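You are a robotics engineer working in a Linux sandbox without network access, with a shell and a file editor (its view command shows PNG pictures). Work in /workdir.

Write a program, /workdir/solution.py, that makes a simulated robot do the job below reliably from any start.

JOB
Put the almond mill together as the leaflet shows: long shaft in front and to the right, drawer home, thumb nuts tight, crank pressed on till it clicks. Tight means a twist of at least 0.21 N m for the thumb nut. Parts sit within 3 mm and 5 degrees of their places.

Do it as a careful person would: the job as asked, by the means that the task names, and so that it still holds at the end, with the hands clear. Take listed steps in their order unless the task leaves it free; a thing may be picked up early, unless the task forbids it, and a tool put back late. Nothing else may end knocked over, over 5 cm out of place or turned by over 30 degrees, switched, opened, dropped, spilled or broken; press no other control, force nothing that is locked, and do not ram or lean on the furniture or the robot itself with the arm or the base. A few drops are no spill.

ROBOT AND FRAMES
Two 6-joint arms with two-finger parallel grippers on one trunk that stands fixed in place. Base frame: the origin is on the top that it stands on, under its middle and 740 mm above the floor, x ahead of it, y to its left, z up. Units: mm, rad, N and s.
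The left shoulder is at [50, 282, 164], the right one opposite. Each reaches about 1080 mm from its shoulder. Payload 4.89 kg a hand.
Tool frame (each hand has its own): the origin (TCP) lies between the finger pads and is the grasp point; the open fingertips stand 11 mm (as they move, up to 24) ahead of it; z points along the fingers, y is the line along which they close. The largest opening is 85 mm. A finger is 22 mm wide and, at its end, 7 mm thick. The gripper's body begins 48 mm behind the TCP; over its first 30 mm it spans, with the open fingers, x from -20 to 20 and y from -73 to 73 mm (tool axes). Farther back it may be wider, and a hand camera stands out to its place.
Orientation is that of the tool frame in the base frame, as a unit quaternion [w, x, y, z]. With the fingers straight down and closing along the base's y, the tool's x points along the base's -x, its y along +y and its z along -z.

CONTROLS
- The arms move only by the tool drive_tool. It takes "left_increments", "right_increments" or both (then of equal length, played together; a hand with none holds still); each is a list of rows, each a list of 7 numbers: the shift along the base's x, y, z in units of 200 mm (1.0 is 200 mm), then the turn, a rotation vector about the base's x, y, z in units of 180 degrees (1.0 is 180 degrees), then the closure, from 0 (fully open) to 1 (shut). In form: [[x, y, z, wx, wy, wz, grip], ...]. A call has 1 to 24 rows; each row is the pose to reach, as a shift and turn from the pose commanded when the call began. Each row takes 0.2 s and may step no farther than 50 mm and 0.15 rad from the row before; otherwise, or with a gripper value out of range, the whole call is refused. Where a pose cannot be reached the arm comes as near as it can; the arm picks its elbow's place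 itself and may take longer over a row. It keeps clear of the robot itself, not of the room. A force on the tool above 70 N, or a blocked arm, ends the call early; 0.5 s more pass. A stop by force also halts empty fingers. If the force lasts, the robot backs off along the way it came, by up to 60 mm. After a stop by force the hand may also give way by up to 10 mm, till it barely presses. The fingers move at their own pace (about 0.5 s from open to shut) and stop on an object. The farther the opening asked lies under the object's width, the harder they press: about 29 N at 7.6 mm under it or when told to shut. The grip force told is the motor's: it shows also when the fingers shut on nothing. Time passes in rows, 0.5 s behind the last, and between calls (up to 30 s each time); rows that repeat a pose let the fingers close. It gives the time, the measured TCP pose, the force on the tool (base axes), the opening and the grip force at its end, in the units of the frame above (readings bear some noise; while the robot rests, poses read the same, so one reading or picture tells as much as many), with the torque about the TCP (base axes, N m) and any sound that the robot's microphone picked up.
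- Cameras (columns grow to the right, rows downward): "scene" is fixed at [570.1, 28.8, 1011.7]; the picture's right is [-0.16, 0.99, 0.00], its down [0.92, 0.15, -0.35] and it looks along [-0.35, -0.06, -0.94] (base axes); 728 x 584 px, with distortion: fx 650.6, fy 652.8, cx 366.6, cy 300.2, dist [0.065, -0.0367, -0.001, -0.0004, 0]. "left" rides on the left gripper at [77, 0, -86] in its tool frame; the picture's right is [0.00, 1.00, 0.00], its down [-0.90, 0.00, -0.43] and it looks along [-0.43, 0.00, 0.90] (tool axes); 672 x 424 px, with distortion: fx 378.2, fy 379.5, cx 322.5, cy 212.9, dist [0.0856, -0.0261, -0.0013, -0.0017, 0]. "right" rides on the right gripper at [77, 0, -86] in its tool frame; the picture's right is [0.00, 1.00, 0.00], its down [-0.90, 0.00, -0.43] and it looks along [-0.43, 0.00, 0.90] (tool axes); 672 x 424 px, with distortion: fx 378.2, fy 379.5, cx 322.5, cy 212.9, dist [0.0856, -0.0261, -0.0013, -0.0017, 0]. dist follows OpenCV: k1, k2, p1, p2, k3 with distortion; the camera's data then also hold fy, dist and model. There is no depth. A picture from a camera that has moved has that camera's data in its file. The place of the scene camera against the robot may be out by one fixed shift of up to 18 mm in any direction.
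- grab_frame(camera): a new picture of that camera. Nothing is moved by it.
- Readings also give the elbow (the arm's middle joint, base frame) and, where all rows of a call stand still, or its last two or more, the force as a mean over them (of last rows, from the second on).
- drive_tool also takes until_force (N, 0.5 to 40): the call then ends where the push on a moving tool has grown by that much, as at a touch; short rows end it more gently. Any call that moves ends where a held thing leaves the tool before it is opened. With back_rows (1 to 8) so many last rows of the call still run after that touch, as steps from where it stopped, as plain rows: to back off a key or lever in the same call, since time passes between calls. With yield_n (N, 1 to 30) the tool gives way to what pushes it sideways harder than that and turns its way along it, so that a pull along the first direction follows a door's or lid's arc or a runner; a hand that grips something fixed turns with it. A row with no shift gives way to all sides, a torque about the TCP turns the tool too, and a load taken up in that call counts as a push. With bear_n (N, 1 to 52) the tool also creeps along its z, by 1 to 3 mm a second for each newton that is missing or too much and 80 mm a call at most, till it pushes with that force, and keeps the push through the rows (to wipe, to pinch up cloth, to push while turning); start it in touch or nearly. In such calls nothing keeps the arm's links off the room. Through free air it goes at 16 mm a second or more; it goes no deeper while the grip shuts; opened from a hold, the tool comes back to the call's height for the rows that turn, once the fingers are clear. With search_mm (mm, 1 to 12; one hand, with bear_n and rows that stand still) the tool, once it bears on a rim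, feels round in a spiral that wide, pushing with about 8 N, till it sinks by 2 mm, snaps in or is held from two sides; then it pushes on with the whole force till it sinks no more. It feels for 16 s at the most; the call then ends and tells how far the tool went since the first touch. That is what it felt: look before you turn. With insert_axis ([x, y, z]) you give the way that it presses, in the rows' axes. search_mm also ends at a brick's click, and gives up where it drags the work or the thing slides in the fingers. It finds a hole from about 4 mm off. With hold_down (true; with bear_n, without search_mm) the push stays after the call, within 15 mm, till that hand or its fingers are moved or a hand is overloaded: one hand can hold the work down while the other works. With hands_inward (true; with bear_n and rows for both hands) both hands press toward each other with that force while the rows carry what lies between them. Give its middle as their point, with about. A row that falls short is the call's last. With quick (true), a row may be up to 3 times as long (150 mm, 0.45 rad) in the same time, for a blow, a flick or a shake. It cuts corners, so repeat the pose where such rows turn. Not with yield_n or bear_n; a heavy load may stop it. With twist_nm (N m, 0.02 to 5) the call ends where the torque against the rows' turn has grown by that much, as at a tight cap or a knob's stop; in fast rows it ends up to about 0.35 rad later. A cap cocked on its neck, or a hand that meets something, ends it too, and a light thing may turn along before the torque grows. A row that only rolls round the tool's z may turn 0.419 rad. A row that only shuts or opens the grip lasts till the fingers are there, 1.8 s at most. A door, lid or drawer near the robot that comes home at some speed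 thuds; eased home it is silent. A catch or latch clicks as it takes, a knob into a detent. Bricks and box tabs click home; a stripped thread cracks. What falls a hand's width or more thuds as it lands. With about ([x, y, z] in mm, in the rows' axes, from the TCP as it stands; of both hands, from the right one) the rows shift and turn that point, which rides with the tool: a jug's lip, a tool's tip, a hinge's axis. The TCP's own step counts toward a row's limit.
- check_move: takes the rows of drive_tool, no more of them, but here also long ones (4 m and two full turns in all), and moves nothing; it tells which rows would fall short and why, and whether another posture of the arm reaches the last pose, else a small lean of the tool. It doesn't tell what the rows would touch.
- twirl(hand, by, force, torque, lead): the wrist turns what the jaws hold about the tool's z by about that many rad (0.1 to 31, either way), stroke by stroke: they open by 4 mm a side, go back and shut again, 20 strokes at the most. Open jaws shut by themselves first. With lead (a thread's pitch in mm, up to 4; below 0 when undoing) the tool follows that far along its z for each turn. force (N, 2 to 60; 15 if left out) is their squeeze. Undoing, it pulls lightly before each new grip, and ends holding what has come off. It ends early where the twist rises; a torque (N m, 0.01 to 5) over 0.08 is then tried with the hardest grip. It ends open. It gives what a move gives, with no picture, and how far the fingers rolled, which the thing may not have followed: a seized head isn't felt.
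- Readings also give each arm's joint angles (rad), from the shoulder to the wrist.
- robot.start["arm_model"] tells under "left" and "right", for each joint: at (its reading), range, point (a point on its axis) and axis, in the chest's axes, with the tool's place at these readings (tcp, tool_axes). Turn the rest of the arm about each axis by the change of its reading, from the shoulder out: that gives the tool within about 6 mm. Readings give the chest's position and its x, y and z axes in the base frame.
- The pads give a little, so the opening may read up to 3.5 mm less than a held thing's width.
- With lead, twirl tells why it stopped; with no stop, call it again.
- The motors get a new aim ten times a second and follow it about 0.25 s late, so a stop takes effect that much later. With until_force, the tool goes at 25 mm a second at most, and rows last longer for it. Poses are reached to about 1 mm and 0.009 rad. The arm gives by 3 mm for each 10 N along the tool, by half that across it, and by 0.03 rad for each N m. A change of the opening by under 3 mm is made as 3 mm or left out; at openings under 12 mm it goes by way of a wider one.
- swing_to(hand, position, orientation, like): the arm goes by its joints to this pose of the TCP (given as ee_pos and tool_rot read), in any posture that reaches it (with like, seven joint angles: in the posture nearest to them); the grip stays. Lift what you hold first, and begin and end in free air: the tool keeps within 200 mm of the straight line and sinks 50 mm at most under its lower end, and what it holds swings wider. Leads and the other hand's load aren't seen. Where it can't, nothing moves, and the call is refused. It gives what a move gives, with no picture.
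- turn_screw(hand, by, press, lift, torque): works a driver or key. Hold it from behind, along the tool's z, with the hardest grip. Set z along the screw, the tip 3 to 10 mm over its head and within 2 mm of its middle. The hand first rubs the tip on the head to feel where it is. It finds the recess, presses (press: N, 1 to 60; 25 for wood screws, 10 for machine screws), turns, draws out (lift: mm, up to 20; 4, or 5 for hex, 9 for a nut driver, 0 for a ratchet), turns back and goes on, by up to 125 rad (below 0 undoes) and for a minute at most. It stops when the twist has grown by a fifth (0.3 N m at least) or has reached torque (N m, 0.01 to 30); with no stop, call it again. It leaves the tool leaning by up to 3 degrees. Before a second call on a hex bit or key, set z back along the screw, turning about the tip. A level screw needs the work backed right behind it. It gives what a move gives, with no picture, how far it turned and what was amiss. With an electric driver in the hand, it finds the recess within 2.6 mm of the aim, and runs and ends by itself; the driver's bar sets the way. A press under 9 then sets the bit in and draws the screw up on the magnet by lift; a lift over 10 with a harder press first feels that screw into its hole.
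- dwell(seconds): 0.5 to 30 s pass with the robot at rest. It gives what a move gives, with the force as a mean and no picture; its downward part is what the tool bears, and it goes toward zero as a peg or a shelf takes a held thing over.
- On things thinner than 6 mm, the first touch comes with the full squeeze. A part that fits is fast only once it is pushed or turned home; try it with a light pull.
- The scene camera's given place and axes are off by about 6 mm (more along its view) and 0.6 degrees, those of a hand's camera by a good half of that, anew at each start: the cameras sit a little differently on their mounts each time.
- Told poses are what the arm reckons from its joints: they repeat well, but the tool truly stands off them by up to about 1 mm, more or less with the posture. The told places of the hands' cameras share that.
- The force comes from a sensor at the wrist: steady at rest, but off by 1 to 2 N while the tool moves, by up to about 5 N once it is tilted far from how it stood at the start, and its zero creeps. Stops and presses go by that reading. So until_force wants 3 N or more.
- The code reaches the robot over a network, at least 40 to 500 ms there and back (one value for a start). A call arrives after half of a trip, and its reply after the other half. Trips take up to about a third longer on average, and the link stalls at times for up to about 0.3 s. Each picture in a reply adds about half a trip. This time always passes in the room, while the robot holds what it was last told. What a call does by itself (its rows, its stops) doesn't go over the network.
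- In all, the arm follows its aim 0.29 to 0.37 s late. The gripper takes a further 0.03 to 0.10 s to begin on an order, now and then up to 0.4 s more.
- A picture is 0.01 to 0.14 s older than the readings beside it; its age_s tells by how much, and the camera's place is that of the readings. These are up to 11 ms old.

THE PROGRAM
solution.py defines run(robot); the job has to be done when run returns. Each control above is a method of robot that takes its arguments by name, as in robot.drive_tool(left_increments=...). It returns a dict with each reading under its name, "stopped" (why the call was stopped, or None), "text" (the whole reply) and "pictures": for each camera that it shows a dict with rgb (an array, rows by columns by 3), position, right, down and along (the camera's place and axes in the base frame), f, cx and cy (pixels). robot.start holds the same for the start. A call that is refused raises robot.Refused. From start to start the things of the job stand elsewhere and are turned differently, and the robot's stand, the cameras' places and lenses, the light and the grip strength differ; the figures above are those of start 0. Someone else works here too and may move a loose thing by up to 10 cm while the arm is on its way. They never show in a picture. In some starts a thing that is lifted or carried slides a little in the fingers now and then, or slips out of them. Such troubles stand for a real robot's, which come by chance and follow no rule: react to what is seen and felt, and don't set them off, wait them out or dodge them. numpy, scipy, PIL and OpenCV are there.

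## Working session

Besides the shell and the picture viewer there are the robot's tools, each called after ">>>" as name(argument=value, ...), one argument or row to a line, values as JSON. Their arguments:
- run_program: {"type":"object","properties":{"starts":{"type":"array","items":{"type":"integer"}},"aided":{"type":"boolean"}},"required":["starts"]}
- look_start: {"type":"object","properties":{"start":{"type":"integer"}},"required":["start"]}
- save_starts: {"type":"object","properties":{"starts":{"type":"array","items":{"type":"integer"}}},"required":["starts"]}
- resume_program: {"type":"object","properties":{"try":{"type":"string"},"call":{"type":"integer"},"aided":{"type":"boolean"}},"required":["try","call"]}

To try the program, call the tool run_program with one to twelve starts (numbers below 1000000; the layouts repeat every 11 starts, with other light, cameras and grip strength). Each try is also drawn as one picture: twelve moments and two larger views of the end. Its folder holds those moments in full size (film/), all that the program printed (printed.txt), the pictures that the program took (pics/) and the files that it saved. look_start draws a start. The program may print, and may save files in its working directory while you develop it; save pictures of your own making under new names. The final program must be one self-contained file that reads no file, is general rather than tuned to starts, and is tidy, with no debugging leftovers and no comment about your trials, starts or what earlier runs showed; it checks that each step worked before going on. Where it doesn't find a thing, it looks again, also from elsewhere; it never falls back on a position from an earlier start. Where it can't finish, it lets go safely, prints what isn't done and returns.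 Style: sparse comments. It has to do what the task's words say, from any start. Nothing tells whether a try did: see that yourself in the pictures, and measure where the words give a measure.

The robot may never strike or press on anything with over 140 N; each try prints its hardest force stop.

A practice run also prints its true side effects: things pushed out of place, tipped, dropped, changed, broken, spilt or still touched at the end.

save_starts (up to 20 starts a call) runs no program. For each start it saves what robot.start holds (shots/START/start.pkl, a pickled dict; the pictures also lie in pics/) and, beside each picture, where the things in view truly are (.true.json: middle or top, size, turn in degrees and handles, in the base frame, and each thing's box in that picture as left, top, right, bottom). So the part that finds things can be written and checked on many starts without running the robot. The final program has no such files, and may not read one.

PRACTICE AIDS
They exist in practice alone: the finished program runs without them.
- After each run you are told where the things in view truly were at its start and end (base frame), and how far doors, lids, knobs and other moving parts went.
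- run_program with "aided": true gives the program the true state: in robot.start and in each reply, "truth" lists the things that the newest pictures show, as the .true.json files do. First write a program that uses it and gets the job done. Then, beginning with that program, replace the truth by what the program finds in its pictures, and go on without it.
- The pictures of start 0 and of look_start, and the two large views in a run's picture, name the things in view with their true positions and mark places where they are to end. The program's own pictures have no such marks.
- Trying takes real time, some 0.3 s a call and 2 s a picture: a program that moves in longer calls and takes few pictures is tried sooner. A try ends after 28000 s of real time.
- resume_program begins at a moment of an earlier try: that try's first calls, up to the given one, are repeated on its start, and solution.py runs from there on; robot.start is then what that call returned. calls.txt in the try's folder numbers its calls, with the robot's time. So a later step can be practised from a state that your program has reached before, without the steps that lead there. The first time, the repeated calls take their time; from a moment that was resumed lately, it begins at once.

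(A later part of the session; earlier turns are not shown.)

```bash
cd /workdir && cat src/h_job.py
```

```text
# ---------------------------------------------------------------- the job

TRIES, SNUG = 8, (2.4, np.radians(4))
TIGHT, PITCH, SWING, STROKES, NUT_OPENING = 0.25, 1.0, 0.95, 40, 35.0


class Job(Scout):

    def open_at(self, hand, tool, width):
        """Goes to a pose with the narrower of the two openings, and then sets the new one."""
        if width < hand.width - 3:
            self.grip(hand, width)
        self.travel(hand, tool)
        if width > hand.width + 2:
            self.grip(hand, width)

    def release(self, hand, play):
        hand.part = None
        self.grip(hand, min(hand.width + 2 * play, OPEN))
        self.line(hand, hand.tool @ shift(-BACK_OFF * Z), 10)

    def touch(self, hand, tool, step, force):
        """Goes to a pose unless something is felt first; returns how far short the tool stopped."""
        way = unit(tool[:3, 3] - hand.tool[:3, 3])
        self.line(hand, tool, step, until_force=force)
        return (tool - hand.tool)[:3, 3] @ way

    def pick(self, name, move):
        """Takes hold of a part; gives False if it does not lie where the move was planned for."""
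        hand, grasp, planned = move.crew.hand, move.grasp, self.poses[name]
        self.park(move.crew.idle, move.crew.park)
        self.barred.add((hand, grasp))
        self.open_at(hand, backed(planned @ grasp.tool)[-1], grasp.width + SPREAD)
        pose, support = fit(KINDS[name].shape, planned, [self.view(hand)], self.things(name), (10, 10, 1, 1e-4, 1e-4, 0.2))
        log('close look', name, (pose - planned)[:3, 3], round(np.degrees(gap(pose, planned)[1]), 1), round(support, 2))
        if support < SURE:
            self.barred.clear()
            raise Failed(f'the {name} is not where it was')
        self.poses[name], tool = pose, pose @ grasp.tool
        if gap(tool, planned @ grasp.tool)[0] > 6 or gap(pose, planned)[1] > 0.1:
            self.barred.clear()
            return False
        self.line(hand, backed(tool)[-1])
        self.retreat = hand, hand.tool
        if self.touch(hand, tool, 4, 8) > 2 or gap(hand.tool, tool)[0] > 3:
            raise Failed(f'the hand did not get round the {name}')
        self.grip(hand, 0)
        held, support = fit(KINDS[name].shape, pose, [self.view(hand)], self.things(name), (4, 4, 0.4, 1e-4, 1e-4, 0.1), (14, 9, 5, 3, 2, 2))
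        log('grip', round(hand.width, 1), hand.force, (inv(hand.tool) @ held - inv(grasp.tool))[:3, 3], round(np.degrees(gap(held, pose)[1]), 1), round(support, 2))
        if abs(hand.width - grasp.width) > min(4, grasp.width / 2) or support < 0.3 or gap(held, pose)[0] > 5:
            self.grip(hand, grasp.width + SPREAD)
            raise Failed(f'the fingers missed the {name}')
        self.barred.clear()
        hand.part, hand.hold, hand.span = name, inv(hand.tool) @ held, hand.width
        self.origin, self.retreat = held, None
        self.line(hand, shift(LIFT * Z) @ hand.tool, 8)
        return True

    def check_hold(self, hand, view):
        """Follows the held part if it has slid in the fingers, which it likeliest does downward."""
        name, closing = hand.part, hand.tool[:3, 1]
        level = unit(np.cross(closing, Z))
        axes = frame(0 * Z, level, closing, np.cross(level, closing))
        fits = [fit(KINDS[name].shape, self.poses[name], [view], self.things(name), spread, spans, axes) for spread, spans in
                (((0.5, 0.5, 3, 0.01, 0.04, 0.01), (9, 5, 3, 2, 2)), ((6, 0.7, 8, 0.02, 0.3, 0.04), (22, 14, 9, 5, 3, 2, 2)))]
        pose, support = fits[int(fits[1][1] > fits[0][1] + 0.1)]
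        log('  held', *[(((inv(hand.tool) @ f[0]) - hand.hold)[:3, 3], np.degrees(rotvec(inv(hand.tool) @ f[0] @ inv(hand.hold))), round(float(f[1]), 2)) for f in fits])
        if support < 0.3:
            raise Failed(f'the {name} does not sit right in the fingers')
        if np.any(np.greater(gap(pose, self.poses[name]), (0.5, 0.008))):
            self.poses[name], hand.hold = pose, inv(hand.tool) @ pose

    def set_down(self, hand, spot):
        self.travel(hand, shift(LIFT * Z) @ spot @ inv(hand.hold))
        self.touch(hand, shift(-2 * Z) @ spot @ inv(hand.hold), 2, 5)
        self.release(hand, SPREAD / 2)

    def frame_of(self, name, views):
        """The mill's frame as it follows from the thing that a part sits on, seen in these pictures."""
        base, mill = STEPS[name].base, self.poses['mill']
        seen, support = fit(KINDS['mill'].shape, mill, views, self.things('mill'), (2, 2, 1, 0.003, 0.003, 0.006), (6, 3, 2, 2))
        log('  mill', (seen - mill)[:3, 3], round(support, 2))
        seen = seen if support > 0.3 else mill
        if base != 'mill':
            home = seen @ STEPS[base].home
            pose, support = fit(KINDS[base].shape, home, views, self.things(base), (1, 1, 0.5, 1e-4, 0.003, 0.008), (4, 3, 2, 2), seen)
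            log('  base', (inv(home) @ pose)[:3, 3], np.degrees(rotvec(inv(home) @ pose)), round(support, 2))
            seen = pose @ inv(STEPS[base].home) if support > 0.3 else seen
        return seen

    def line_up(self, hand, seat):
        """Hovers the held part over its seat, judged with both in one picture; returns the mill's frame."""
        for _ in range(4):
            view = self.view(hand)
            self.check_hold(hand, view)
            mill = self.frame_of(hand.part, [view])
            tool = mill @ shift(STEPS[hand.part].hover) @ seat @ inv(hand.hold)
            settled = gap(hand.tool @ hand.hold, tool @ hand.hold)[0] < 0.8
            if self.space(hand).room([tool, mill @ seat @ inv(hand.hold)], carried(hand.width)) < -1.5:
                raise Failed(f'the {hand.part} has slid too far in the fingers')
            self.line(hand, tool, 10)
            if settled:
                break
        return mill

    def feed(self, hand, goal, way):
        """Brings the held part to its goal by touch; returns how far short it stays."""
        tool = goal @ inv(hand.hold)
        far = gap(hand.tool, tool)[0]
        if self.touch(hand, shift(-4 * way) @ tool, max(2, far / 35), 6) < 1.5:
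            self.touch(hand, shift(3 * way) @ tool, 1, 5)
        return (tool - hand.tool)[:3, 3] @ way

    def feel_round(self, hand, goal, way, force):
        """Lets a part that is caught on a rim find its way in; returns how far short it stays."""
        self.drive(hand, [hand.tool] * 2, bear_n=force, search_mm=3, insert_axis=way.tolist())
        return (goal - hand.tool @ hand.hold)[:3, 3] @ way

    def seat(self, hand, seat):
        name, step = hand.part, STEPS[hand.part]
        self.travel(hand, self.poses['mill'] @ shift(step.hover) @ seat @ inv(hand.hold))
        for attempt in range(3):
            mill = self.line_up(hand, seat)
            goal, way = mill @ seat, -mill[:3, :3] @ unit(step.hover)
            self.retreat = hand, hand.tool
            short = self.press_on(hand, goal, way) if name == 'crank' else self.feed(hand, goal, way)
            if short > 2.5 and name != 'crank':
                short = self.feel_round(hand, goal, way, 10)
            log('seat', name, 'short', round(short, 1), (inv(goal) @ hand.tool @ hand.hold)[:3, 3], hand.force)
            if short < 2.5:
                self.retreat = None
                self.release(hand, step.play)
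                self.poses[name] = self.poses['mill'] @ seat
                return
            self.back_out()
        raise Failed(f'the {name} does not go in')

    def back_out(self):
        if self.retreat:
            (hand, tool), self.retreat = self.retreat, None
            self.line(hand, tool, 5)

    def choose(self, runs, width, *but):
        """Of several runs of tool poses, the one that leaves a hand the most room."""
        crews = all_crews(self.hands, self.things(*but))
        rated = [(2 * min(crew.space.room(backed(run[0]) + run, carried(width)), AMPLE), crew, run) for crew in crews for run in runs]
        room, crew, run = max(rated, key=lambda r: r[0] - r[1].strain(r[2][0]) - gap(r[1].hand.tool, r[2][0])[0] / 200
                              - gap(r[1].hand.tool, r[2][0])[1] / 3)
        log('choose', crew.hand.side, room / 2)
        if room < 0:
            raise NoWay('no hand has room')
        self.park(crew.idle, crew.park)
        self.open_at(crew.hand, backed(run[0])[-1], width)
        self.retreat = crew.hand, crew.hand.tool
        return crew.hand, run

    def push_drawer(self):
        """Pushes the drawer home with shut fingers, by its back wall or by its knob."""
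        drawer, home = self.poses['drawer'], self.poses['mill'] @ STEPS['drawer'].home
        runs = [[at @ Grasp(np.array([0, y, z]), c, 0, 0, 12).tool for at, y in ((drawer, touch - 9), (home, touch))]
                for touch, z in ((35.6, 41.4), (-84.8, 28)) for c in both(Y)]
        hand, (start, end) = self.choose(runs, 0, 'drawer')
        if self.touch(hand, start, 4, 6) > 2:
            raise Failed('the fingers did not get to the drawer')
        short = self.touch(hand, shift(6 * home[:3, 1]) @ end, 1.5, 5)
        log('drawer pushed', round(short, 1), hand.force)
        self.line(hand, shift(-5 * home[:3, 1]) @ hand.tool)
        self.line(hand, shift(BACK_OFF * Z) @ hand.tool, 10)
        self.retreat, self.poses['drawer'] = None, home
        return hand

    def rolls(self, hand, angle, step):
        return [hand.tool @ turn(a * Z) for a in np.linspace(0, angle, int(abs(angle) / step) + 2)[1:]]

    def stroke(self, hand, start, slowly):
        """Takes a new grip on the nut and turns it on; returns the twist that this took."""
        self.drive(hand, self.rolls(hand, rotvec(inv(hand.tool) @ start)[2], 0.4) + [start])
        self.grip(hand, 0)
        span, before, limit = hand.width, hand.torque, 1.3 * TIGHT if slowly else 0.5 * TIGHT
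        stopped = self.drive(hand, self.rolls(hand, *((0.45, 0.02) if slowly else (2 * SWING, 0.4))), twist_nm=limit)
        twist = (before - hand.torque) @ start[:3, 2]
        log('  stroke', slowly, round(span, 1), round(twist, 3), round(rotvec(inv(start) @ hand.tool)[2], 2), hand.force, (inv(start) @ hand.tool)[:3, 3], stopped and stopped[:50])
        self.grip(hand, NUT_OPENING)
        if abs(span - nut_grasp(X).width) > 4:
            raise Failed('the fingers missed the nut')
        return max(twist, limit) if stopped and 'twist' in stopped else twist

    def tighten(self, name):
        """Runs a nut down in strokes that keep the fingers clear of the hopper, then pulls it tight."""
        home = self.poses['mill'] @ STEPS[name].home
        height = max((self.poses[name] - home)[2, 3], 0)
        sweeps = [[shift(z * Z) @ home @ nut_grasp(c).tool @ turn(a * Z) for z, a in ((height, 0), (0, -SWING), (0, SWING))]
                  for c in both(Y)]
        hand, (tool, *_) = self.choose(sweeps, NUT_OPENING, name)
        tool = self.frame_of(name, [self.view(hand)]) @ inv(self.poses['mill']) @ tool
        self.line(hand, backed(tool)[-1])
        if self.touch(hand, tool, 4, 8) > 2:
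            raise Failed(f'the hand did not get round the {name}')
        twist = sunk = 0
        for _ in range(STROKES):
            slowly = twist > 0.4 * TIGHT
            twist = self.stroke(hand, tool @ shift(min(sunk, height) * Z) @ turn(-SWING * Z), slowly)
            sunk += PITCH * SWING / PI * (not slowly)
            if slowly and twist > TIGHT:
                self.line(hand, hand.tool @ shift(-BACK_OFF * Z), 10)
                self.retreat, self.poses[name] = None, home
                return hand
        raise Failed(f'the {name} does not get tight')

    def measure(self, name, views):
        """Where a part that has been put in sits in the mill's frame, and the support for that."""
        guess = inv(self.poses['mill']) @ self.poses[name]
        mill = fit(KINDS['mill'].shape, self.poses['mill'], views, self.things('mill'), (2, 2, 1, 0.003, 0.003, 0.006), (6, 3, 2, 2))[0]
        spin = np.abs(STEPS[name].axis) if STEPS[name].axis is not None and name != 'crank' else np.zeros(3)
        spread = np.r_[3, 3, 1, 0.05 * (1 - spin) + 1e-4]
        pose, support = fit(KINDS[name].shape, mill @ guess, views, self.things(name), spread, (9, 5, 3, 2, 2), mill)
        return inv(mill) @ pose, support

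    def sits_right(self, name, hand):
        """Checks a part from where the hand stands, and in doubt from other sides."""
        first = [self.view(hand)]
        for more in chain([[]], self.looks(apply(self.poses[name], KINDS[name].shape.middle), 2)):
            pose, support = self.measure(name, first + more)
            far, angle = STEPS[name].miss(pose)
            log('check', name, (pose - STEPS[name].home)[:3, 3], round(np.degrees(angle), 1), round(support, 2))
            if support > SURE and far < SNUG[0] and angle < SNUG[1]:
                return True
            if support > SURE and len(more) > 1:
                self.poses[name] = self.poses['mill'] @ pose
                return False
        raise Failed(f'the {name} is not in its place')

    def is_in(self, name):
        step = STEPS[name]
        far, angle = step.miss(inv(self.poses['mill']) @ self.poses[name])
        return far < gap(step.seats[0], step.home)[0] + SNUG[0] and angle < SNUG[1]

    def bring(self, name):
        """One move of a part toward its seat; returns the hand that made it."""
        move = Planner(name, self.poses, self.hands, self.bench, self.barred).plan(self.poses[name])
        hand = move.crew.hand
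        log('plan', name, hand.side, move.crew.park[:3, 3], 'room', round(move.room, 1), 'tilt', round(np.degrees(lean(move.grasp.tool))),
            'spot' if move.seat is None else round(np.degrees(lean(move.seat @ move.grasp.tool))))
        if self.pick(name, move):
            if move.seat is None:
                self.set_down(hand, move.spot)
                self.poses[name] = move.spot
            else:
                self.seat(hand, move.seat)
        return hand

    def let_go(self):
        """Draws back from whatever was begun, and sets a held part down where it came from."""
        self.back_out()
        for hand in self.hands:
            if hand.part:
                self.set_down(hand, self.origin)

    def install(self, name):
        hand = self.hands[0]
        for _ in range(TRIES):
            try:
                if not self.is_in(name):
                    hand = self.bring(name)
                if self.is_in(name):
                    hand = self.push_drawer() if name == 'drawer' else self.tighten(name) if 'nut' in name else hand
                    if self.sits_right(name, hand):
                        self.done.append(name)
                        return
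            except Failed as trouble:
                print(f'Trying again: {trouble}.')
                self.let_go()
                if not self.is_in(name):
                    self.find(name)
                    if name == 'long roller':
                        self.tell_rollers()
        raise Failed(f'the {name} could not be put in')
```

```bash
cd /workdir && cat src/c_arm.py src/e_motion.py
```

```text
# ---------------------------------------------------------------- the arms

INWARD = {'left': -1, 'right': 1}
JOINT_LOW = np.array([-2.96, -1.65, 0.04, -1.15, -2.96, -3.05])
JOINT_HIGH = np.array([2.96, 1.95, 2.86, 4.76, 2.96, 3.05])
UPPER_ARM, FOREARM, SIDE_STEP, WRIST, HAND = 425.0, 392.0, 134.0, 100.0, 242.0
OPEN = 85.0
DOWN = turn(PI * Y)
CAMERA = frame((77, 0, -86), Y, (-0.903, 0, -0.43), (-0.43, 0, 0.903))


def shoulder(hand):
    return np.array([60.0, -420.0 * INWARD[hand], 164.0])


def links(hand, joints):
    """For rows of six joint angles: the arm's links as (from, to, radius), and the tool poses."""
    s, q = INWARD[hand], np.atleast_2d(joints)[:, :, None]
    ahead = np.cos(q[:, 0]) * X + s * np.sin(q[:, 0]) * Y
    side = s * np.cross(Z, ahead)
    base = shoulder(hand) + 0 * ahead
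    elbow = base + UPPER_ARM * (np.sin(q[:, 1]) * ahead + np.cos(q[:, 1]) * Z)
    fore = q[:, 1] + q[:, 2]
    wrist1 = elbow + FOREARM * (np.sin(fore) * ahead + np.cos(fore) * Z) + 7 * side
    wrist2 = wrist1 + (SIDE_STEP - 7) * side
    pitch = fore - q[:, 3]
    neck = np.cos(pitch) * ahead - np.sin(pitch) * Z
    wrist3 = wrist2 + WRIST * neck
    z = np.cos(q[:, 4]) * side - np.sin(q[:, 4]) * (np.sin(pitch) * ahead + np.cos(pitch) * Z)
    x = -np.cos(q[:, 5]) * neck - s * np.sin(q[:, 5]) * np.cross(z, neck)
    tools = np.tile(np.eye(4), (len(q), 1, 1))
    tools[:, :3] = np.stack([x, np.cross(z, x), z, wrist3 + HAND * z], -1)
    return [(base - 164 * Z, base - 140 * Z, 76), (base - 140 * Z, base + 20 * Z, 64), (base, base + 152 * side, 62),
            (base + 138 * side, elbow + 138 * side, 46), (elbow, elbow + 152 * side, 62), (elbow + 7 * side, wrist1, 42),
            (wrist1 - 20 * side, wrist2, 43), (wrist2 - 20 * neck, wrist3, 43), (wrist3 - 20 * z, wrist3 + 135 * z, 42)], tools


def tool_at(hand, joints):
    return links(hand, joints)[1][0]


def arm_shape(hand, joints):
    rods = []
    for k, (a, b, radius) in enumerate(links(hand, joints)[0]):
        end = 0.8 * radius * unit(b[0] - a[0])
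        rods.append(Rod('robot', a[0] - end * (k > 1), b[0] + end * (0 < k < 8), radius - 1))
    return Shape(rods)


def reach(hand, tool):
    """The joint angles for a tool pose, elbow up and wrist unflipped; None if out of range."""
    s, z = INWARD[hand], tool[:3, 2]
    w = tool[:3, 3] - HAND * z - shoulder(hand)
    square = w[0] ** 2 + w[1] ** 2 - SIDE_STEP ** 2
    if square < 50 ** 2:
        return None
    out = np.sqrt(square)
    pan = (np.arctan2(w[1], w[0]) - np.arctan2(s * SIDE_STEP, out) + PI) % (2 * PI) - PI
    c, n = np.cos(pan), np.sin(pan)
    bend = np.arccos(np.clip(s * (c * z[1] - n * z[0]), -1, 1))
    pitch = np.arctan2(-c * z[0] - n * z[1], -z[2])
    neck = np.array([c * np.cos(pitch), n * np.cos(pitch), -np.sin(pitch)])
    u, v = out - WRIST * np.cos(pitch), w[2] + WRIST * np.sin(pitch)
    cosine = (u * u + v * v - UPPER_ARM ** 2 - FOREARM ** 2) / (2 * UPPER_ARM * FOREARM)
    if abs(cosine) > 1:
        return None
    elbow = np.arccos(cosine)
    lift = np.arctan2(u, v) - np.arctan2(FOREARM * np.sin(elbow), UPPER_ARM + FOREARM * cosine)
    roll = s * np.arctan2(tool[:3, 1] @ neck, -tool[:3, 0] @ neck)
    q = np.array([s * pan, lift, elbow, (lift + elbow - pitch - JOINT_LOW[3]) % (2 * PI) + JOINT_LOW[3], bend, roll])
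    return q if within_range(q) else None


def within_range(q):
    return np.all(q > JOINT_LOW + 0.03) and np.all(q < JOINT_HIGH - 0.03) and 0.3 < q[4] < PI - 0.3


def fingertip(width):
    """How far the fingertips stand ahead of the TCP; they advance as they close."""
    return 11.3 + 0.94 * (np.sqrt(57.15 ** 2 - (width / 2 - 5) ** 2) - 43.1)


def pads(width):
    tip = fingertip(width)
    face = ((11, tip - 37.3), (11, tip - 3.2), (8, tip))
    return [Hull('robot', [(k * x, s * (width / 2 + y), z) for k in (-1, 1) for x, z in face for y in (0, 6.4)]) for s in (-1, 1)]


OPEN_PADS = Shape(pads(OPEN + 0.8), step=2)


class Gripper:
    """The fingers, their linkage and the camera at one opening, in the tool frame."""
    made = {}

    def __init__(self, width):
        tip, half = fingertip(width), width / 2
        solids = pads(width)
        for s in (-1, 1):
            def profile(*points):
                return [(s * (half + y), tip + z) for y, z in points]
            knuckle = (s * (62 + 0.08 * width), -62 - 0.3 * width)
            solids += [slab('robot', (-7.6, 7.6), profile((6, -7), (11, -7), (12.8, -12), (12.8, -37), (1, -37))),
                       slab('robot', (-7.6, 7.6), profile((1, -37), (14, -37), (26, -47), (1, -52))),
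                       slab('robot', (-13.5, 13.5), profile((22, -45), (28, -46), (32, -52)) + [knuckle, (s * 30, -90)]),
                       slab('robot', (-19.5, 19.5), profile((2, -41), (13, -41), (15, -48)) + [(s * 19, -82), (s * 6, -82)])]
        self.fingers = Shape(solids)
        self.whole = Shape(solids + [
            Rod('robot', -142 * Z, -68 * Z, 38), box('robot', (-20, 20), (-38, 38), (-70, -52)),
            box('robot', (-62, -30), (-22, 22), (-150, -112)), Rod('robot', (35, 0, -140), (80, 0, -100), 8),
            Hull('robot', apply(CAMERA, np.array(list(product((-14, 14), (-14, 14), (-27, 2))), float)))])
        self.points = self.whole.skin(10)

    @classmethod
    def at(cls, width):
        key = int(round(min(max(width, 0), OPEN)))
        if key not in cls.made:
            cls.made[key] = cls(float(key))
        return cls.made[key]


def link_distance(link, points):
    a, b, radius = link
    d = (b - a)[:, None]
    share = np.clip(((points - a[:, None]) * d).sum(-1) / (d * d).sum(-1), 0, 1)
    return norm(points - a[:, None] - share[..., None] * d, axis=-1) - radius


def link_balls(arm):
    points, radii = [], []
    for a, b, radius in arm:
        n = int(norm(b[0] - a[0]) / radius) + 2
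        points.append(a[:, None] + np.linspace(0, 1, n)[:, None] * (b - a)[:, None])
        radii += [radius] * n
    return np.concatenate(points, 1), np.array(radii)


# ---------------------------------------------------------------- moving

ROOM = np.array([[-280.0, -760.0, -2.5], [570.0, 760.0, 1500.0]])
KERBS = [(Shape([box('unseen', (-300, 600), (s * 520, s * 800), (0, 140)),
                 box('unseen', (330, 600), (s * 440, s * 800), (0, 290))]), np.eye(4)) for s in (-1, 1)]
LEVERS = np.array([500.0, 500.0, 420.0, 260.0, 260.0, 100.0])
MARGIN, LINK_MARGIN, ARM_MARGIN = 14.0, 6.0, 22.0
ROW_MM, ROW_RAD, ROWS = 40.0, 0.12, 24


class NoWay(Failed):
    """The arm cannot get there; it has not moved."""


class Lost(Failed):
    """A part is nowhere to be seen."""


def between(a, b, step):
    return np.linspace(a, b, int(np.abs(b - a) @ LEVERS / step) + 2)


def carried(width, part=None, hold=None):
    """Points on the gripper and its load, in the tool frame."""
    points = Gripper.at(width).points
    return np.r_[points, apply(hold, KINDS[part].points)] if part else points


class Space:
    """What one arm has to keep clear of: the room, the things, itself and the idle arm."""

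    def __init__(self, side, things, idle_joints):
        self.side = side
        self.idle, tools = links(next(s for s in INWARD if s != side), idle_joints)
        self.things = things + POST + KERBS + [(Gripper.at(OPEN).whole, tools[0])]

    def clearance(self, joints, points, more=()):
        """For each row of joint angles, how near the arm and these points of the tool come to anything."""
        arm, tools = links(self.side, joints)
        balls, radii = link_balls(arm[3:])
        tips = points @ tools[:, :3, :3].transpose(0, 2, 1) + tools[:, None, :3, 3]
        spots, sizes = np.concatenate([balls, tips], 1), np.r_[radii + LINK_MARGIN, np.zeros(len(points))]
        room = np.minimum(spots - ROOM[0], ROOM[1] - spots).min(2)
        for shape, pose in [*self.things, *more]:
            local = apply(inv(pose), spots)
            near = np.maximum(shape.low - local, local - shape.high).max(2) < sizes + 2 * MARGIN
            if near.any():
                room[near] = np.minimum(room[near], shape.distance(local[near]))
        wrist, wrist_radii = link_balls(arm[6:])
        hand, load = np.split(tips[:, ::4], [len(Gripper.at(OPEN).points) // 4], 1)
        arms = [(link_distance(link, balls) - radii).min(1) for link in self.idle]
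        arms += [(link_distance(link, wrist) - wrist_radii).min(1) for link in arm[:3]]
        arms += [link_distance(link, hand).min(1) for link in arm[:6] + self.idle]
        arms += [link_distance(link, load).min(1, initial=np.inf) + ARM_MARGIN - 4 for link in arm[:6] + self.idle]
        return np.minimum((room - sizes).min(1), np.min(arms, 0) - ARM_MARGIN)

    def room(self, tools, points, more=()):
        """The least clearance over these tool poses; -inf where one is out of reach or the wrist would wind round."""
        joints = [reach(self.side, tool) for tool in tools]
        if any(q is None for q in joints) or np.abs(np.diff(joints, axis=0)).max(initial=0) > 2:
            return -np.inf
        return self.clearance(np.array(joints), points, more).min()


class Hand:
    """One arm: its readings, its camera's mount, and the part it holds with that part's pose in the tool frame."""

    def __init__(self, side):
        self.side, self.closure, self.mount = side, 0.0, np.eye(4)
        self.part = self.hold = self.span = None

    def read(self, reply):
        self.tool = shift(reply[self.side + '_ee_pos'])
        self.tool[:3, :3] = Rotation.from_quat(np.roll(reply[self.side + '_tool_rot'], -1)).as_matrix()
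        self.joints = np.delete(np.array(reply[self.side + '_joint angles'], float), 2)
        self.width = float(reply[self.side + '_gripper_width'])
        self.force = np.array(reply[self.side + '_contact_force'], float)
        self.torque = np.array(reply[self.side + '_wrist_torque'], float)

    def mirrored(self, point):
        """A point given for the left side, on this hand's side."""
        return np.array(point, float) * (1, -INWARD[self.side], 1)

    def parked(self, park):
        return shift(self.mirrored(park)) @ DOWN

    def body(self, own_view=False):
        gripper = Gripper.at(self.width)
        return [(arm_shape(self.side, self.joints), np.eye(4)), (gripper.fingers if own_view else gripper.whole, self.tool)]


class Cell:
    """The robot among the things it knows of."""

    def __init__(self, robot):
        self.robot, self.poses, self.done = robot, {}, []
        self.hands = [Hand(side) for side in INWARD]
        self.unseen = [(Shape([box('unseen', (250, 700), (-350, 350), (0, 270))]), np.eye(4))]
        self.barred, self.bench, self.retreat, self.origin = set(), None, None, None
        self.note(robot.start)

    def note(self, reply):
        for hand in self.hands:
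            hand.read(reply)
            if hand.part:
                self.poses[hand.part] = hand.tool @ hand.hold
        return reply

    def other(self, hand):
        return self.hands[hand is self.hands[0]]

    def things(self, *but):
        return [(KINDS[name].shape, pose) for name, pose in self.poses.items() if name not in but]

    def space(self, hand, *but):
        return Space(hand.side, self.things(hand.part, *but) + self.unseen, self.other(hand).joints)

    def view(self, hand=None):
        """A new picture from a hand's camera, or from the scene camera."""
        camera = hand.side if hand else 'scene'
        blockers = POST + [part for h in self.hands for part in h.body(h is hand)]
        return View(self.robot.grab_frame(camera=camera)['pictures'][camera], blockers, hand.mount if hand else np.eye(4))

    def drive(self, hand, poses, **options):
        """Takes the tool through these poses; returns why it was stopped, or None."""
        for first in range(0, len(poses), ROWS):
            rows = [[*((pose[:3, 3] - hand.tool[:3, 3]) / 200).tolist(), *(rotvec(pose @ inv(hand.tool)) / PI).tolist(),
                     hand.closure] for pose in poses[first:first + ROWS]]
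            self.reply = self.note(self.robot.drive_tool(**{hand.side + '_increments': rows}, **options))
            if hand.part and hand.width < 0.5 * hand.span:
                name, hand.part = hand.part, None
                raise Failed(f'the {name} slipped out of the hand')
            if self.reply['stopped']:
                return self.reply['stopped']
        return None

    def line(self, hand, goal, step=20.0, **options):
        far, angle = gap(hand.tool, goal)
        count = int(max(far / step, angle / ROW_RAD * ROW_MM / max(step, 20))) + 1
        return self.drive(hand, [blend(hand.tool, goal, (k + 1) / count) for k in range(count)], **options)

    def grip(self, hand, width):
        hand.closure = float(np.clip(1 - width / OPEN, 0, 1))
        self.drive(hand, [hand.tool])

    def route(self, hand, goal):
        """Joint angles through which the arm gets to the goal's with room to spare: two trees grow till they meet."""
        space, points = self.space(hand), carried(hand.width, hand.part, hand.hold)
        ends = np.array([hand.joints, goal])
        at_ends, end_tools = space.clearance(ends, points), links(hand.side, ends)[1]
        if space.clearance(goal, carried(hand.width))[0] < -1:
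            raise NoWay(f'the {hand.side} hand has no room there')

        def free(joints):
            away = norm(links(hand.side, joints)[1][:, None, :3, 3] - end_tools[:, :3, 3], axis=2)
            need = np.minimum((at_ends - 1 + 0.05 * np.maximum(away - 25, 0)).min(1), MARGIN)
            return space.clearance(joints, points) >= need

        def targets():
            yield goal
            for height, tool in product(range(30, 240, 30), end_tools):
                yield reach(hand.side, shift(height * Z) @ tool)
            rng = np.random.default_rng(0)
            for scatter in np.linspace(60, 300, 250):
                tool = tool_at(hand.side, ends[0] + np.clip(rng.uniform(-0.3, 1.3), 0, 1) * (goal - ends[0]))
                offset = scatter * rng.uniform(0.2, 1) * (0.6 * rng.normal(size=3) + 0.5 * Z)
                yield reach(hand.side, shift(offset) @ tool @ turn(rng.normal(size=3) * scatter / 1000))

        def grow(paths, target):
            path = min(paths, key=lambda p: norm((p[-1] - target) * LEVERS))
            way = between(path[-1], target, 12)
            blocked = np.flatnonzero(~free(way))
            if not len(blocked):
                paths.append(path + [target])
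                return paths[-1]
            if blocked[0] > 3:
                paths.append(path + [way[blocked[0] - 3]])
            return None

        trees = [[[end]] for end in ends]
        for target in targets():
            there, back = (grow(tree, target) for tree in trees) if target is not None else (None, None)
            if there and back:
                path, corners = there + back[-2::-1], [ends[0]]
                while len(path) > 1:
                    k = next(k for k in range(len(path) - 1, 0, -1) if k == 1 or free(between(path[0], path[k], 12)).all())
                    path = path[k:]
                    corners.append(path[0])
                return corners
        raise NoWay(f'the {hand.side} arm has no free way')

    def travel(self, hand, goal):
        joints = reach(hand.side, goal)
        if joints is None:
            raise NoWay(f'the {hand.side} arm cannot reach that far')
        corners, poses = self.route(hand, joints), []
        for a, b in zip(corners, corners[1:]):
            tools = links(hand.side, between(a, b, 3))[1]
            effort = np.cumsum([0] + [np.max(np.divide(gap(A, B), (ROW_MM, ROW_RAD))) for A, B in zip(tools, tools[1:])])
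            paces = np.r_[0.4, np.ones(int(effort[-1])), 0.4]
            poses += [tools[k] for k in np.searchsorted(effort, np.cumsum(paces) / paces.sum() * effort[-1] - 1e-9)]
        first, last = hand.tool[:3, 3] - tool_at(hand.side, corners[0])[:3, 3], goal[:3, 3] - poses[-1][:3, 3]
        poses = [shift(offset) @ pose for offset, pose in zip(np.linspace(first, last, len(poses)), poses)]
        stopped = self.drive(hand, poses)
        if stopped or gap(hand.tool, goal)[0] > 8:
            raise Failed(f'the {hand.side} arm was held up: {stopped}')
```

```bash
cd /workdir && cat src/f_plan.py src/g_look.py
```

```text
# ---------------------------------------------------------------- grasps and seats

THREAD, DRAWER_GAP = 7.0, 19.5
BACK_OFF, LIFT, SPREAD, AMPLE, SCANT = 60.0, 20.0, 14.0, 5.0, 1.0
PARKS = ((330, 310, 330), (430, 400, 400), (350, 490, 440), (380, 180, 600))


class Grasp:
    """A pinch about a point of a part, from above but tilted about the closing line; the tips go depth past the point."""

    def __init__(self, point, closing, tilt, width, depth, cost=0.0):
        z = apply(turn(tilt * closing), -Z)
        self.tool = frame(point + (depth - fingertip(width)) * z, np.cross(closing, z), closing, z)
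        self.width, self.cost = width, cost + 2 * abs(tilt)


class Step:
    """How a part goes in. In the mill's frame: its home, the seats at which it is let go, and its hover
    offset from them. There each finger opens by play, and can hope for no more room than ample.
    Spare grasps only serve to move it on the table. It may spin about its axis, if it has one."""

    def __init__(self, home, seats, hover, grasps, play, ample=AMPLE, spare=(), base='mill', axis=None):
        self.home, self.seats, self.hover, self.grasps = home, seats, hover, grasps
        self.play, self.ample, self.spare, self.base, self.axis = play, ample, list(spare), base, axis

    def miss(self, pose):
        """How far a pose in the mill's frame is from home, in mm and rad."""
        if self.axis is None:
            return min((gap(pose, shift(self.home[:3, 3] - seat[:3, 3]) @ seat) for seat in self.seats), key=lambda g: g[1])
        along = max((pose[:3, :3] @ self.axis) @ (seat[:3, :3] @ self.axis) for seat in self.seats)
        return gap(pose, self.home)[0], np.arccos(min(along, 1))


def tilts(most, step=10):
    return np.radians(np.arange(-most, most + 1, step))


def yaws(count):
    return [turn(2 * PI * k / count * Z) for k in range(count)]


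def both(axis):
    return axis, -axis


def drawer_step():
    ends = [Grasp(np.array([x, y, 41.4]), c, t, 3.4, 14, abs(x) / 20) for x in (0, -15, 15) for y in (50.1, -50.1)
            for c in both(Y) for t in tilts(15, 5)]
    walls = [Grasp(point + 41.4 * Z, c, t, 3.4, 14) for point in (-39 * X, 39 * X, 50.1 * Y)
             for c in both(unit(point)) for t in tilts(45, 15)]
    return Step(shift((0, 0.4, FLOOR)), [shift((0, -DRAWER_GAP, FLOOR))], 130 * Z, ends, 4.5, 2.5, walls)


def roller_step(y, ends):
    home = shift((0, y, SHAFT_Z))
    return Step(home, [home @ yaw @ turn(t * X) for yaw in yaws(ends) for t in tilts(60, 20)], 48 * Z,
                [Grasp(0 * X, c, t, 49.8, -9) for c in both(X) for t in tilts(70)], 3, 2.2, axis=X)


def hopper_step():
    home = shift(WALL_TOP * Z)
    walls = [Grasp(s * 43.5 * Y + 49 * Z, c, t, 3, 4) for s in (-1, 1) for c in both(Y) for t in tilts(30, 15)]
    return Step(home, [home @ yaw for yaw in yaws(2)], 34 * Z,
                [Grasp(49 * Z, c, t, 56.2, 8) for c in both(X) for t in tilts(40)], 7, spare=walls)


def nut_grasp(closing, tilt=0.0):
    return Grasp(12.5 * Z, closing, tilt, 27.6, 3)


def nut_step(x):
    home = shift((x, 0, WALL_TOP + PLATE))
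    return Step(home, [shift(THREAD * Z) @ home @ yaw for yaw in yaws(12)], 25 * Z,
                [nut_grasp(yaw[:3, 0], t) for yaw in yaws(24) for t in tilts(45, 15)], 5, axis=Z)


def crank_step():
    home = shift((88, -SLOT_Y, SHAFT_Z))
    hub = [Grasp((13 - 11 / np.cos(t) - 6.5 * abs(np.tan(t))) * X, c, t, 18, 4) for c in both(Y) for t in tilts(30)]
    arm = [Grasp(np.array([18.1, 32, 0]), c, t, 5, 3) for c in both(X) for t in tilts(50)]
    handle = [Grasp(np.array([42, 60.3, 0]), c, t, 16.6, 3, 1) for c in both(Y) for t in tilts(40)]
    return Step(home, [home @ turn(t * X) for t in tilts(90, 15)], 28 * X, hub, 3.5, 3, arm + handle, 'long roller', X)


def lid_step():
    home = shift((WALL_TOP + HOPPER_HEIGHT - 6) * Z)
    knob = [Grasp(27 * Z, yaw[:3, 0], t, 18.4, 6) for yaw in yaws(24) for t in tilts(60, 15)]
    board = [Grasp(np.array([0, y, 9]), c, t, 60.4, 3) for y in (-33, 33) for c in both(X) for t in tilts(40)]
    return Step(home, [home @ yaw for yaw in yaws(2)], 22 * Z, knob, 7, spare=board, base='hopper')


STEPS = {'drawer': drawer_step(), 'long roller': roller_step(-SLOT_Y, 1), 'short roller': roller_step(SLOT_Y, 2),
         'hopper': hopper_step(), 'first nut': nut_step(-STUD_X), 'second nut': nut_step(STUD_X),
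         'crank': crank_step(), 'lid': lid_step()}


def backed(tool):
    return [tool @ shift(-d * Z) for d in np.linspace(0, BACK_OFF, 4)]


def lean(tool):
    return np.arccos(np.clip(-tool[2, 2], -1, 1))


class Crew:
    """A working hand, with the other one parked."""

    def __init__(self, hand, idle, park, things):
        self.hand, self.idle, self.park, self.cost = hand, idle, idle.parked(park), 1.5 * (park != PARKS[0])
        self.space = Space(hand.side, things, reach(idle.side, self.park))

    def strain(self, pose):
        return self.cost + norm(pose[:2, 3] - shoulder(self.hand.side)[:2]) / 200


def all_crews(hands, things):
    return [Crew(hand, idle, park, things) for park in PARKS for hand, idle in (hands, hands[::-1])]


class Move:
    """A part's way from where it lies to a seat in the mill's frame, or else to a spot on the table."""

    def __init__(self, cost=np.inf, room=0.0, crew=None, grasp=None, seat=None, spot=None):
        self.cost, self.room, self.crew, self.grasp, self.seat, self.spot = cost, room, crew, grasp, seat, spot


class Planner:
    """Chooses the hand, the grasp and the way for one part."""

    def __init__(self, name, poses, hands, bench, barred):
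        self.name, self.kind, self.step, self.mill = name, KINDS[name], STEPS[name], poses['mill']
        self.things = [(KINDS[other].shape, pose) for other, pose in poses.items() if other != name]
        self.crews = all_crews(hands, self.things)
        self.bench, self.barred, self.rooms = bench, barred, {}

    def room_to_pick(self, crew, grasp, pose):
        tool = pose @ grasp.tool
        room = crew.space.room(backed(tool), carried(grasp.width + SPREAD), [(self.kind.shape, pose)])
        if room > SCANT:
            room = min(room, crew.space.room([tool, shift(LIFT * Z) @ tool], carried(grasp.width)))
        return min(room, AMPLE)

    def room_to_seat(self, crew, tool, width):
        key = crew, tuple(tool.round(2).ravel())
        if key not in self.rooms:
            points, placed = carried(width + 2 * self.step.play), self.mill @ tool
            room = crew.space.room([placed], points)
            if room > SCANT:
                way = [self.mill @ shift(share * self.step.hover) @ tool for share in np.linspace(0, 1, 6)]
                room = crew.space.room(way + backed(placed), points)
            self.rooms[key] = room
        return self.rooms[key]

    def seating(self, crew, grasp, limit):
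        """The best seat for a grasp among those that cost less than a limit, and its cost."""
        best = None
        for seat in sorted(self.step.seats, key=lambda s: lean(s @ grasp.tool)):
            cost = 2 * lean(seat @ grasp.tool)
            room = self.room_to_seat(crew, seat @ grasp.tool, grasp.width) if cost < limit else 0
            cost += 3 * max(self.step.ample - room, 0)
            if room > SCANT and cost < limit:
                best, limit = seat, cost
        return best, limit

    def ranked(self, grasps, crews, pose):
        pairs = [(grasp.cost + crew.strain(pose), crew, grasp) for crew in crews for grasp in grasps]
        return sorted((p for p in pairs if (p[1].hand, p[2]) not in self.barred), key=lambda p: p[0])

    def direct(self, pose, crews):
        best = Move()
        for cost, crew, grasp in self.ranked(self.step.grasps, crews, pose):
            if cost > best.cost - 1:
                break
            room = self.room_to_pick(crew, grasp, pose)
            cost += 2 * (AMPLE - room)
            seat, extra = self.seating(crew, grasp, best.cost - cost) if room > SCANT else (None, 0)
            if seat is not None:
                best = Move(cost + extra, room, crew, grasp, seat)
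        return best

    def spots(self, pose):
        """Resting poses on open parts of the table, the most open first."""
        grid = np.array(list(product(*(np.arange(low, high + 1, 20) for low, high in self.bench), [10])), float)
        room = np.min([shape.distance(apply(inv(at), grid)) for shape, at in self.things + POST] +
                      [norm((grid - shoulder(side))[:, :2], axis=1) - 150 for side in INWARD], axis=0)
        chosen = []
        for k in np.argsort(-room):
            if room[k] > self.kind.shape.radius and all(norm(grid[k] - c) > 50 for c in chosen):
                chosen.append(grid[k])
        centred = shift(-apply(pose, self.kind.shape.middle) * (1, 1, 0)) @ pose
        return [shift(c * (1, 1, 0)) @ yaw @ centred for c in chosen[:8] for yaw in yaws(8)]

    def detour(self, pose, least):
        """A move with more than the least room, to a spot from which the part goes in easily."""
        best, spots, easy = Move(), self.spots(pose), {}
        for cost, crew, grasp in self.ranked(self.step.grasps + self.step.spare, self.crews, pose):
            if cost > best.cost - 1:
                break
            room = self.room_to_pick(crew, grasp, pose)
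            cost += 2 * (AMPLE - room)
            for k, spot in enumerate(spots if room > least and cost < best.cost else ()):
                if easy.get(k, True) and self.room_to_pick(crew, grasp, spot) > room - 0.5:
                    easy[k] = easy.get(k) or self.direct(spot, self.crews[:2]).room > AMPLE / 2 + 0.3
                    if easy[k]:
                        best = Move(cost, room, crew, grasp, spot=spot)
                        break
        return best

    def plan(self, pose):
        direct = self.direct(pose, self.crews)
        detour = self.detour(pose, direct.room + SCANT) if direct.room < AMPLE / 2 else Move()
        if not (direct.crew or detour.crew):
            raise NoWay(f'no hand has room to take the {self.name}')
        return detour if detour.crew else direct


# ---------------------------------------------------------------- looking for things

SURVEYS = ((((330, 190, 410), (170, 60, 0)), ((300, 200, 410), (240, 220, 0))),
           (((360, 130, 450), (100, 0, 0)), ((230, 230, 450), (300, 0, 0))))
SWEEP = list(product((250, 70), (-110, 110, -280, 280), [20]))
SURE = 0.4


class Scout(Cell):
    """Finds the things with the hands' cameras."""

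    def park(self, hand, pose=None):
        pose = hand.parked(PARKS[0]) if pose is None else pose
        if gap(hand.tool, pose)[0] > 20:
            self.travel(hand, pose)

    def vantages(self, hand, target, distance, leans, slant):
        """Tool poses in free air from which the hand's camera sees the target, the nearest first."""
        space, found = self.space(hand), []
        screens = POST + self.other(hand).body()
        for tilt, bearing in product(np.radians(leans), yaws(12)):
            eye = target + distance * apply(bearing @ turn(tilt * Y), Z)
            for roll in yaws(8):
                tool = aim(eye, target, apply(bearing @ roll, X)) @ inv(CAMERA)
                joints = reach(hand.side, tool) if lean(tool) < slant else None
                if joints is None or space.clearance(joints, carried(hand.width))[0] < MARGIN + 4:
                    continue
                if not any(shape.hides(apply(inv(pose), eye), apply(inv(pose), target[None]), -12)[0]
                           for shape, pose in screens + [(arm_shape(hand.side, joints), np.eye(4))]):
                    found.append((norm((joints - hand.joints) * LEVERS), tool))
        return [tool for _, tool in sorted(found, key=lambda f: f[0])]

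    def tour(self, hand, target, count, distance=270, leans=(10, 30, 50), slant=PI / 3):
        """Pictures of a target from unlike sides."""
        self.park(self.other(hand))
        tools, visited = self.vantages(hand, target, distance, leans, slant), []
        for _ in range(min(len(tools), count + 3)):
            tools.sort(key=lambda tool: -min([gap(tool, v)[1] for v in visited] + [1.6]))
            try:
                self.travel(hand, tools.pop(0))
            except Failed:
                continue
            visited.append(hand.tool)
            yield self.view(hand)
            if len(visited) == count:
                return

    def nearest_first(self, point):
        return sorted(self.hands, key=lambda hand: norm(point - shoulder(hand.side)))

    def looks(self, target, count):
        """Ever more pictures of a target, from one hand and then from the other."""
        views = []
        for hand in self.nearest_first(target):
            for view in self.tour(hand, target, count):
                views.append(view)
                yield views

    def find_mill(self):
        shots = []
        for survey in SURVEYS:
            for eye, target in survey:
                for hand in self.hands:
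                    self.travel(hand, aim(hand.mirrored(eye), hand.mirrored(target), -X) @ inv(CAMERA))
                shots += [(hand, self.view(hand)) for hand in self.hands]
            mill, support = search_mill([view for _, view in shots])
            log('mill', mill[:3, 3], support)
            if support > 0.25:
                self.poses['mill'] = mill
                return shots
        raise Failed('the mill was not found')

    def survey(self):
        shots = self.find_mill()
        views, mill = [view for _, view in shots], self.poses['mill']
        leaflet = search_leaflet(mill, views + [self.view()])
        if leaflet is None:
            self.unseen = [(Shape([box('unseen', (-330, 330), (150, 400), (0, 270))]), mill)]
        else:
            self.poses['leaflet'], self.unseen = leaflet, []
        for hand in self.hands:
            own = [view for h, view in shots if h is hand]
            own += self.tour(hand, apply(mill, 70 * Z), 3, 250, (15, 25), 0.3)
            hand.mount, self.poses['mill'] = calibrate(own, hand.tool, self.poses['mill'])
            log('mount', hand.side, hand.mount[:3, 3], 'mill', self.poses['mill'][:3, 3])
            for view in own:
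                view.camera = view.told @ hand.mount
        names = ('drawer', 'short roller', 'long roller', 'hopper', 'lid', 'roller rest', 'crank', 'first nut', 'second nut')
        for name in [name for name in names if not self.spot(name, views, AREA)]:
            if name in STEPS:
                self.find(name)
        self.tell_rollers()
        places = np.array([self.poses[name][:2, 3] for name in STEPS])
        self.bench = np.c_[places.min(0) + 35, places.max(0) - 25]

    def spot(self, name, views, area):
        """Searches these pictures for a loose thing; tells whether it was found."""
        kind = KINDS['short roller' if name == 'long roller' else name]
        pose, colour, support = search(kind, views, self.things(name), area)
        log('search', name, None if pose is None else (pose[:3, 3], round(np.degrees(rotvec(pose)[2]))), round(colour, 2), round(support, 2))
        if colour < 0.25 or support < 0.3:
            return False
        self.poses[name] = pose
        return True

    def find(self, name):
        """Looks for a loose part where it was last, then all over the table."""
        last = [self.poses[name][:3, 3] * (1, 1, 0) + 20 * Z] if name in self.poses else []
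        for target in np.array(last + SWEEP, float):
            for views in self.looks(target, 2):
                if len(views) > 1 and self.spot(name, views, [(c - 160, c + 160) for c in target[:2]]):
                    return
                if len(views) > 1 + 2 * len(last):
                    break
            last = []
        raise Lost(f'the {name} was not found')

    def tell_rollers(self):
        """Makes sure which of the loose rollers has the long shaft, and at which end."""
        names = [name for name in ('long roller', 'short roller') if name not in self.done]
        rollers = [self.poses.pop(name) for name in names]
        others = self.things()
        self.poses.update(zip(names, rollers))
        ends = [(k, roller @ yaw) for k, roller in enumerate(rollers) for yaw in yaws(2)]
        for views in self.looks(np.mean([roller[:3, 3] for roller in rollers], 0), 2):
            support = [long_shaft(pose, views, others + [(KINDS['short roller'].shape, r) for r in rollers]) for _, pose in ends]
            log('long ends', np.round(support, 2))
            if max(support) > SURE and max(support) > 1.8 * sorted(support)[-2]:
                break
        else:
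            raise Failed('the long shaft could not be told')
        k, self.poses['long roller'] = ends[int(np.argmax(support))]
        self.poses['short roller'] = rollers[1 - k]
```

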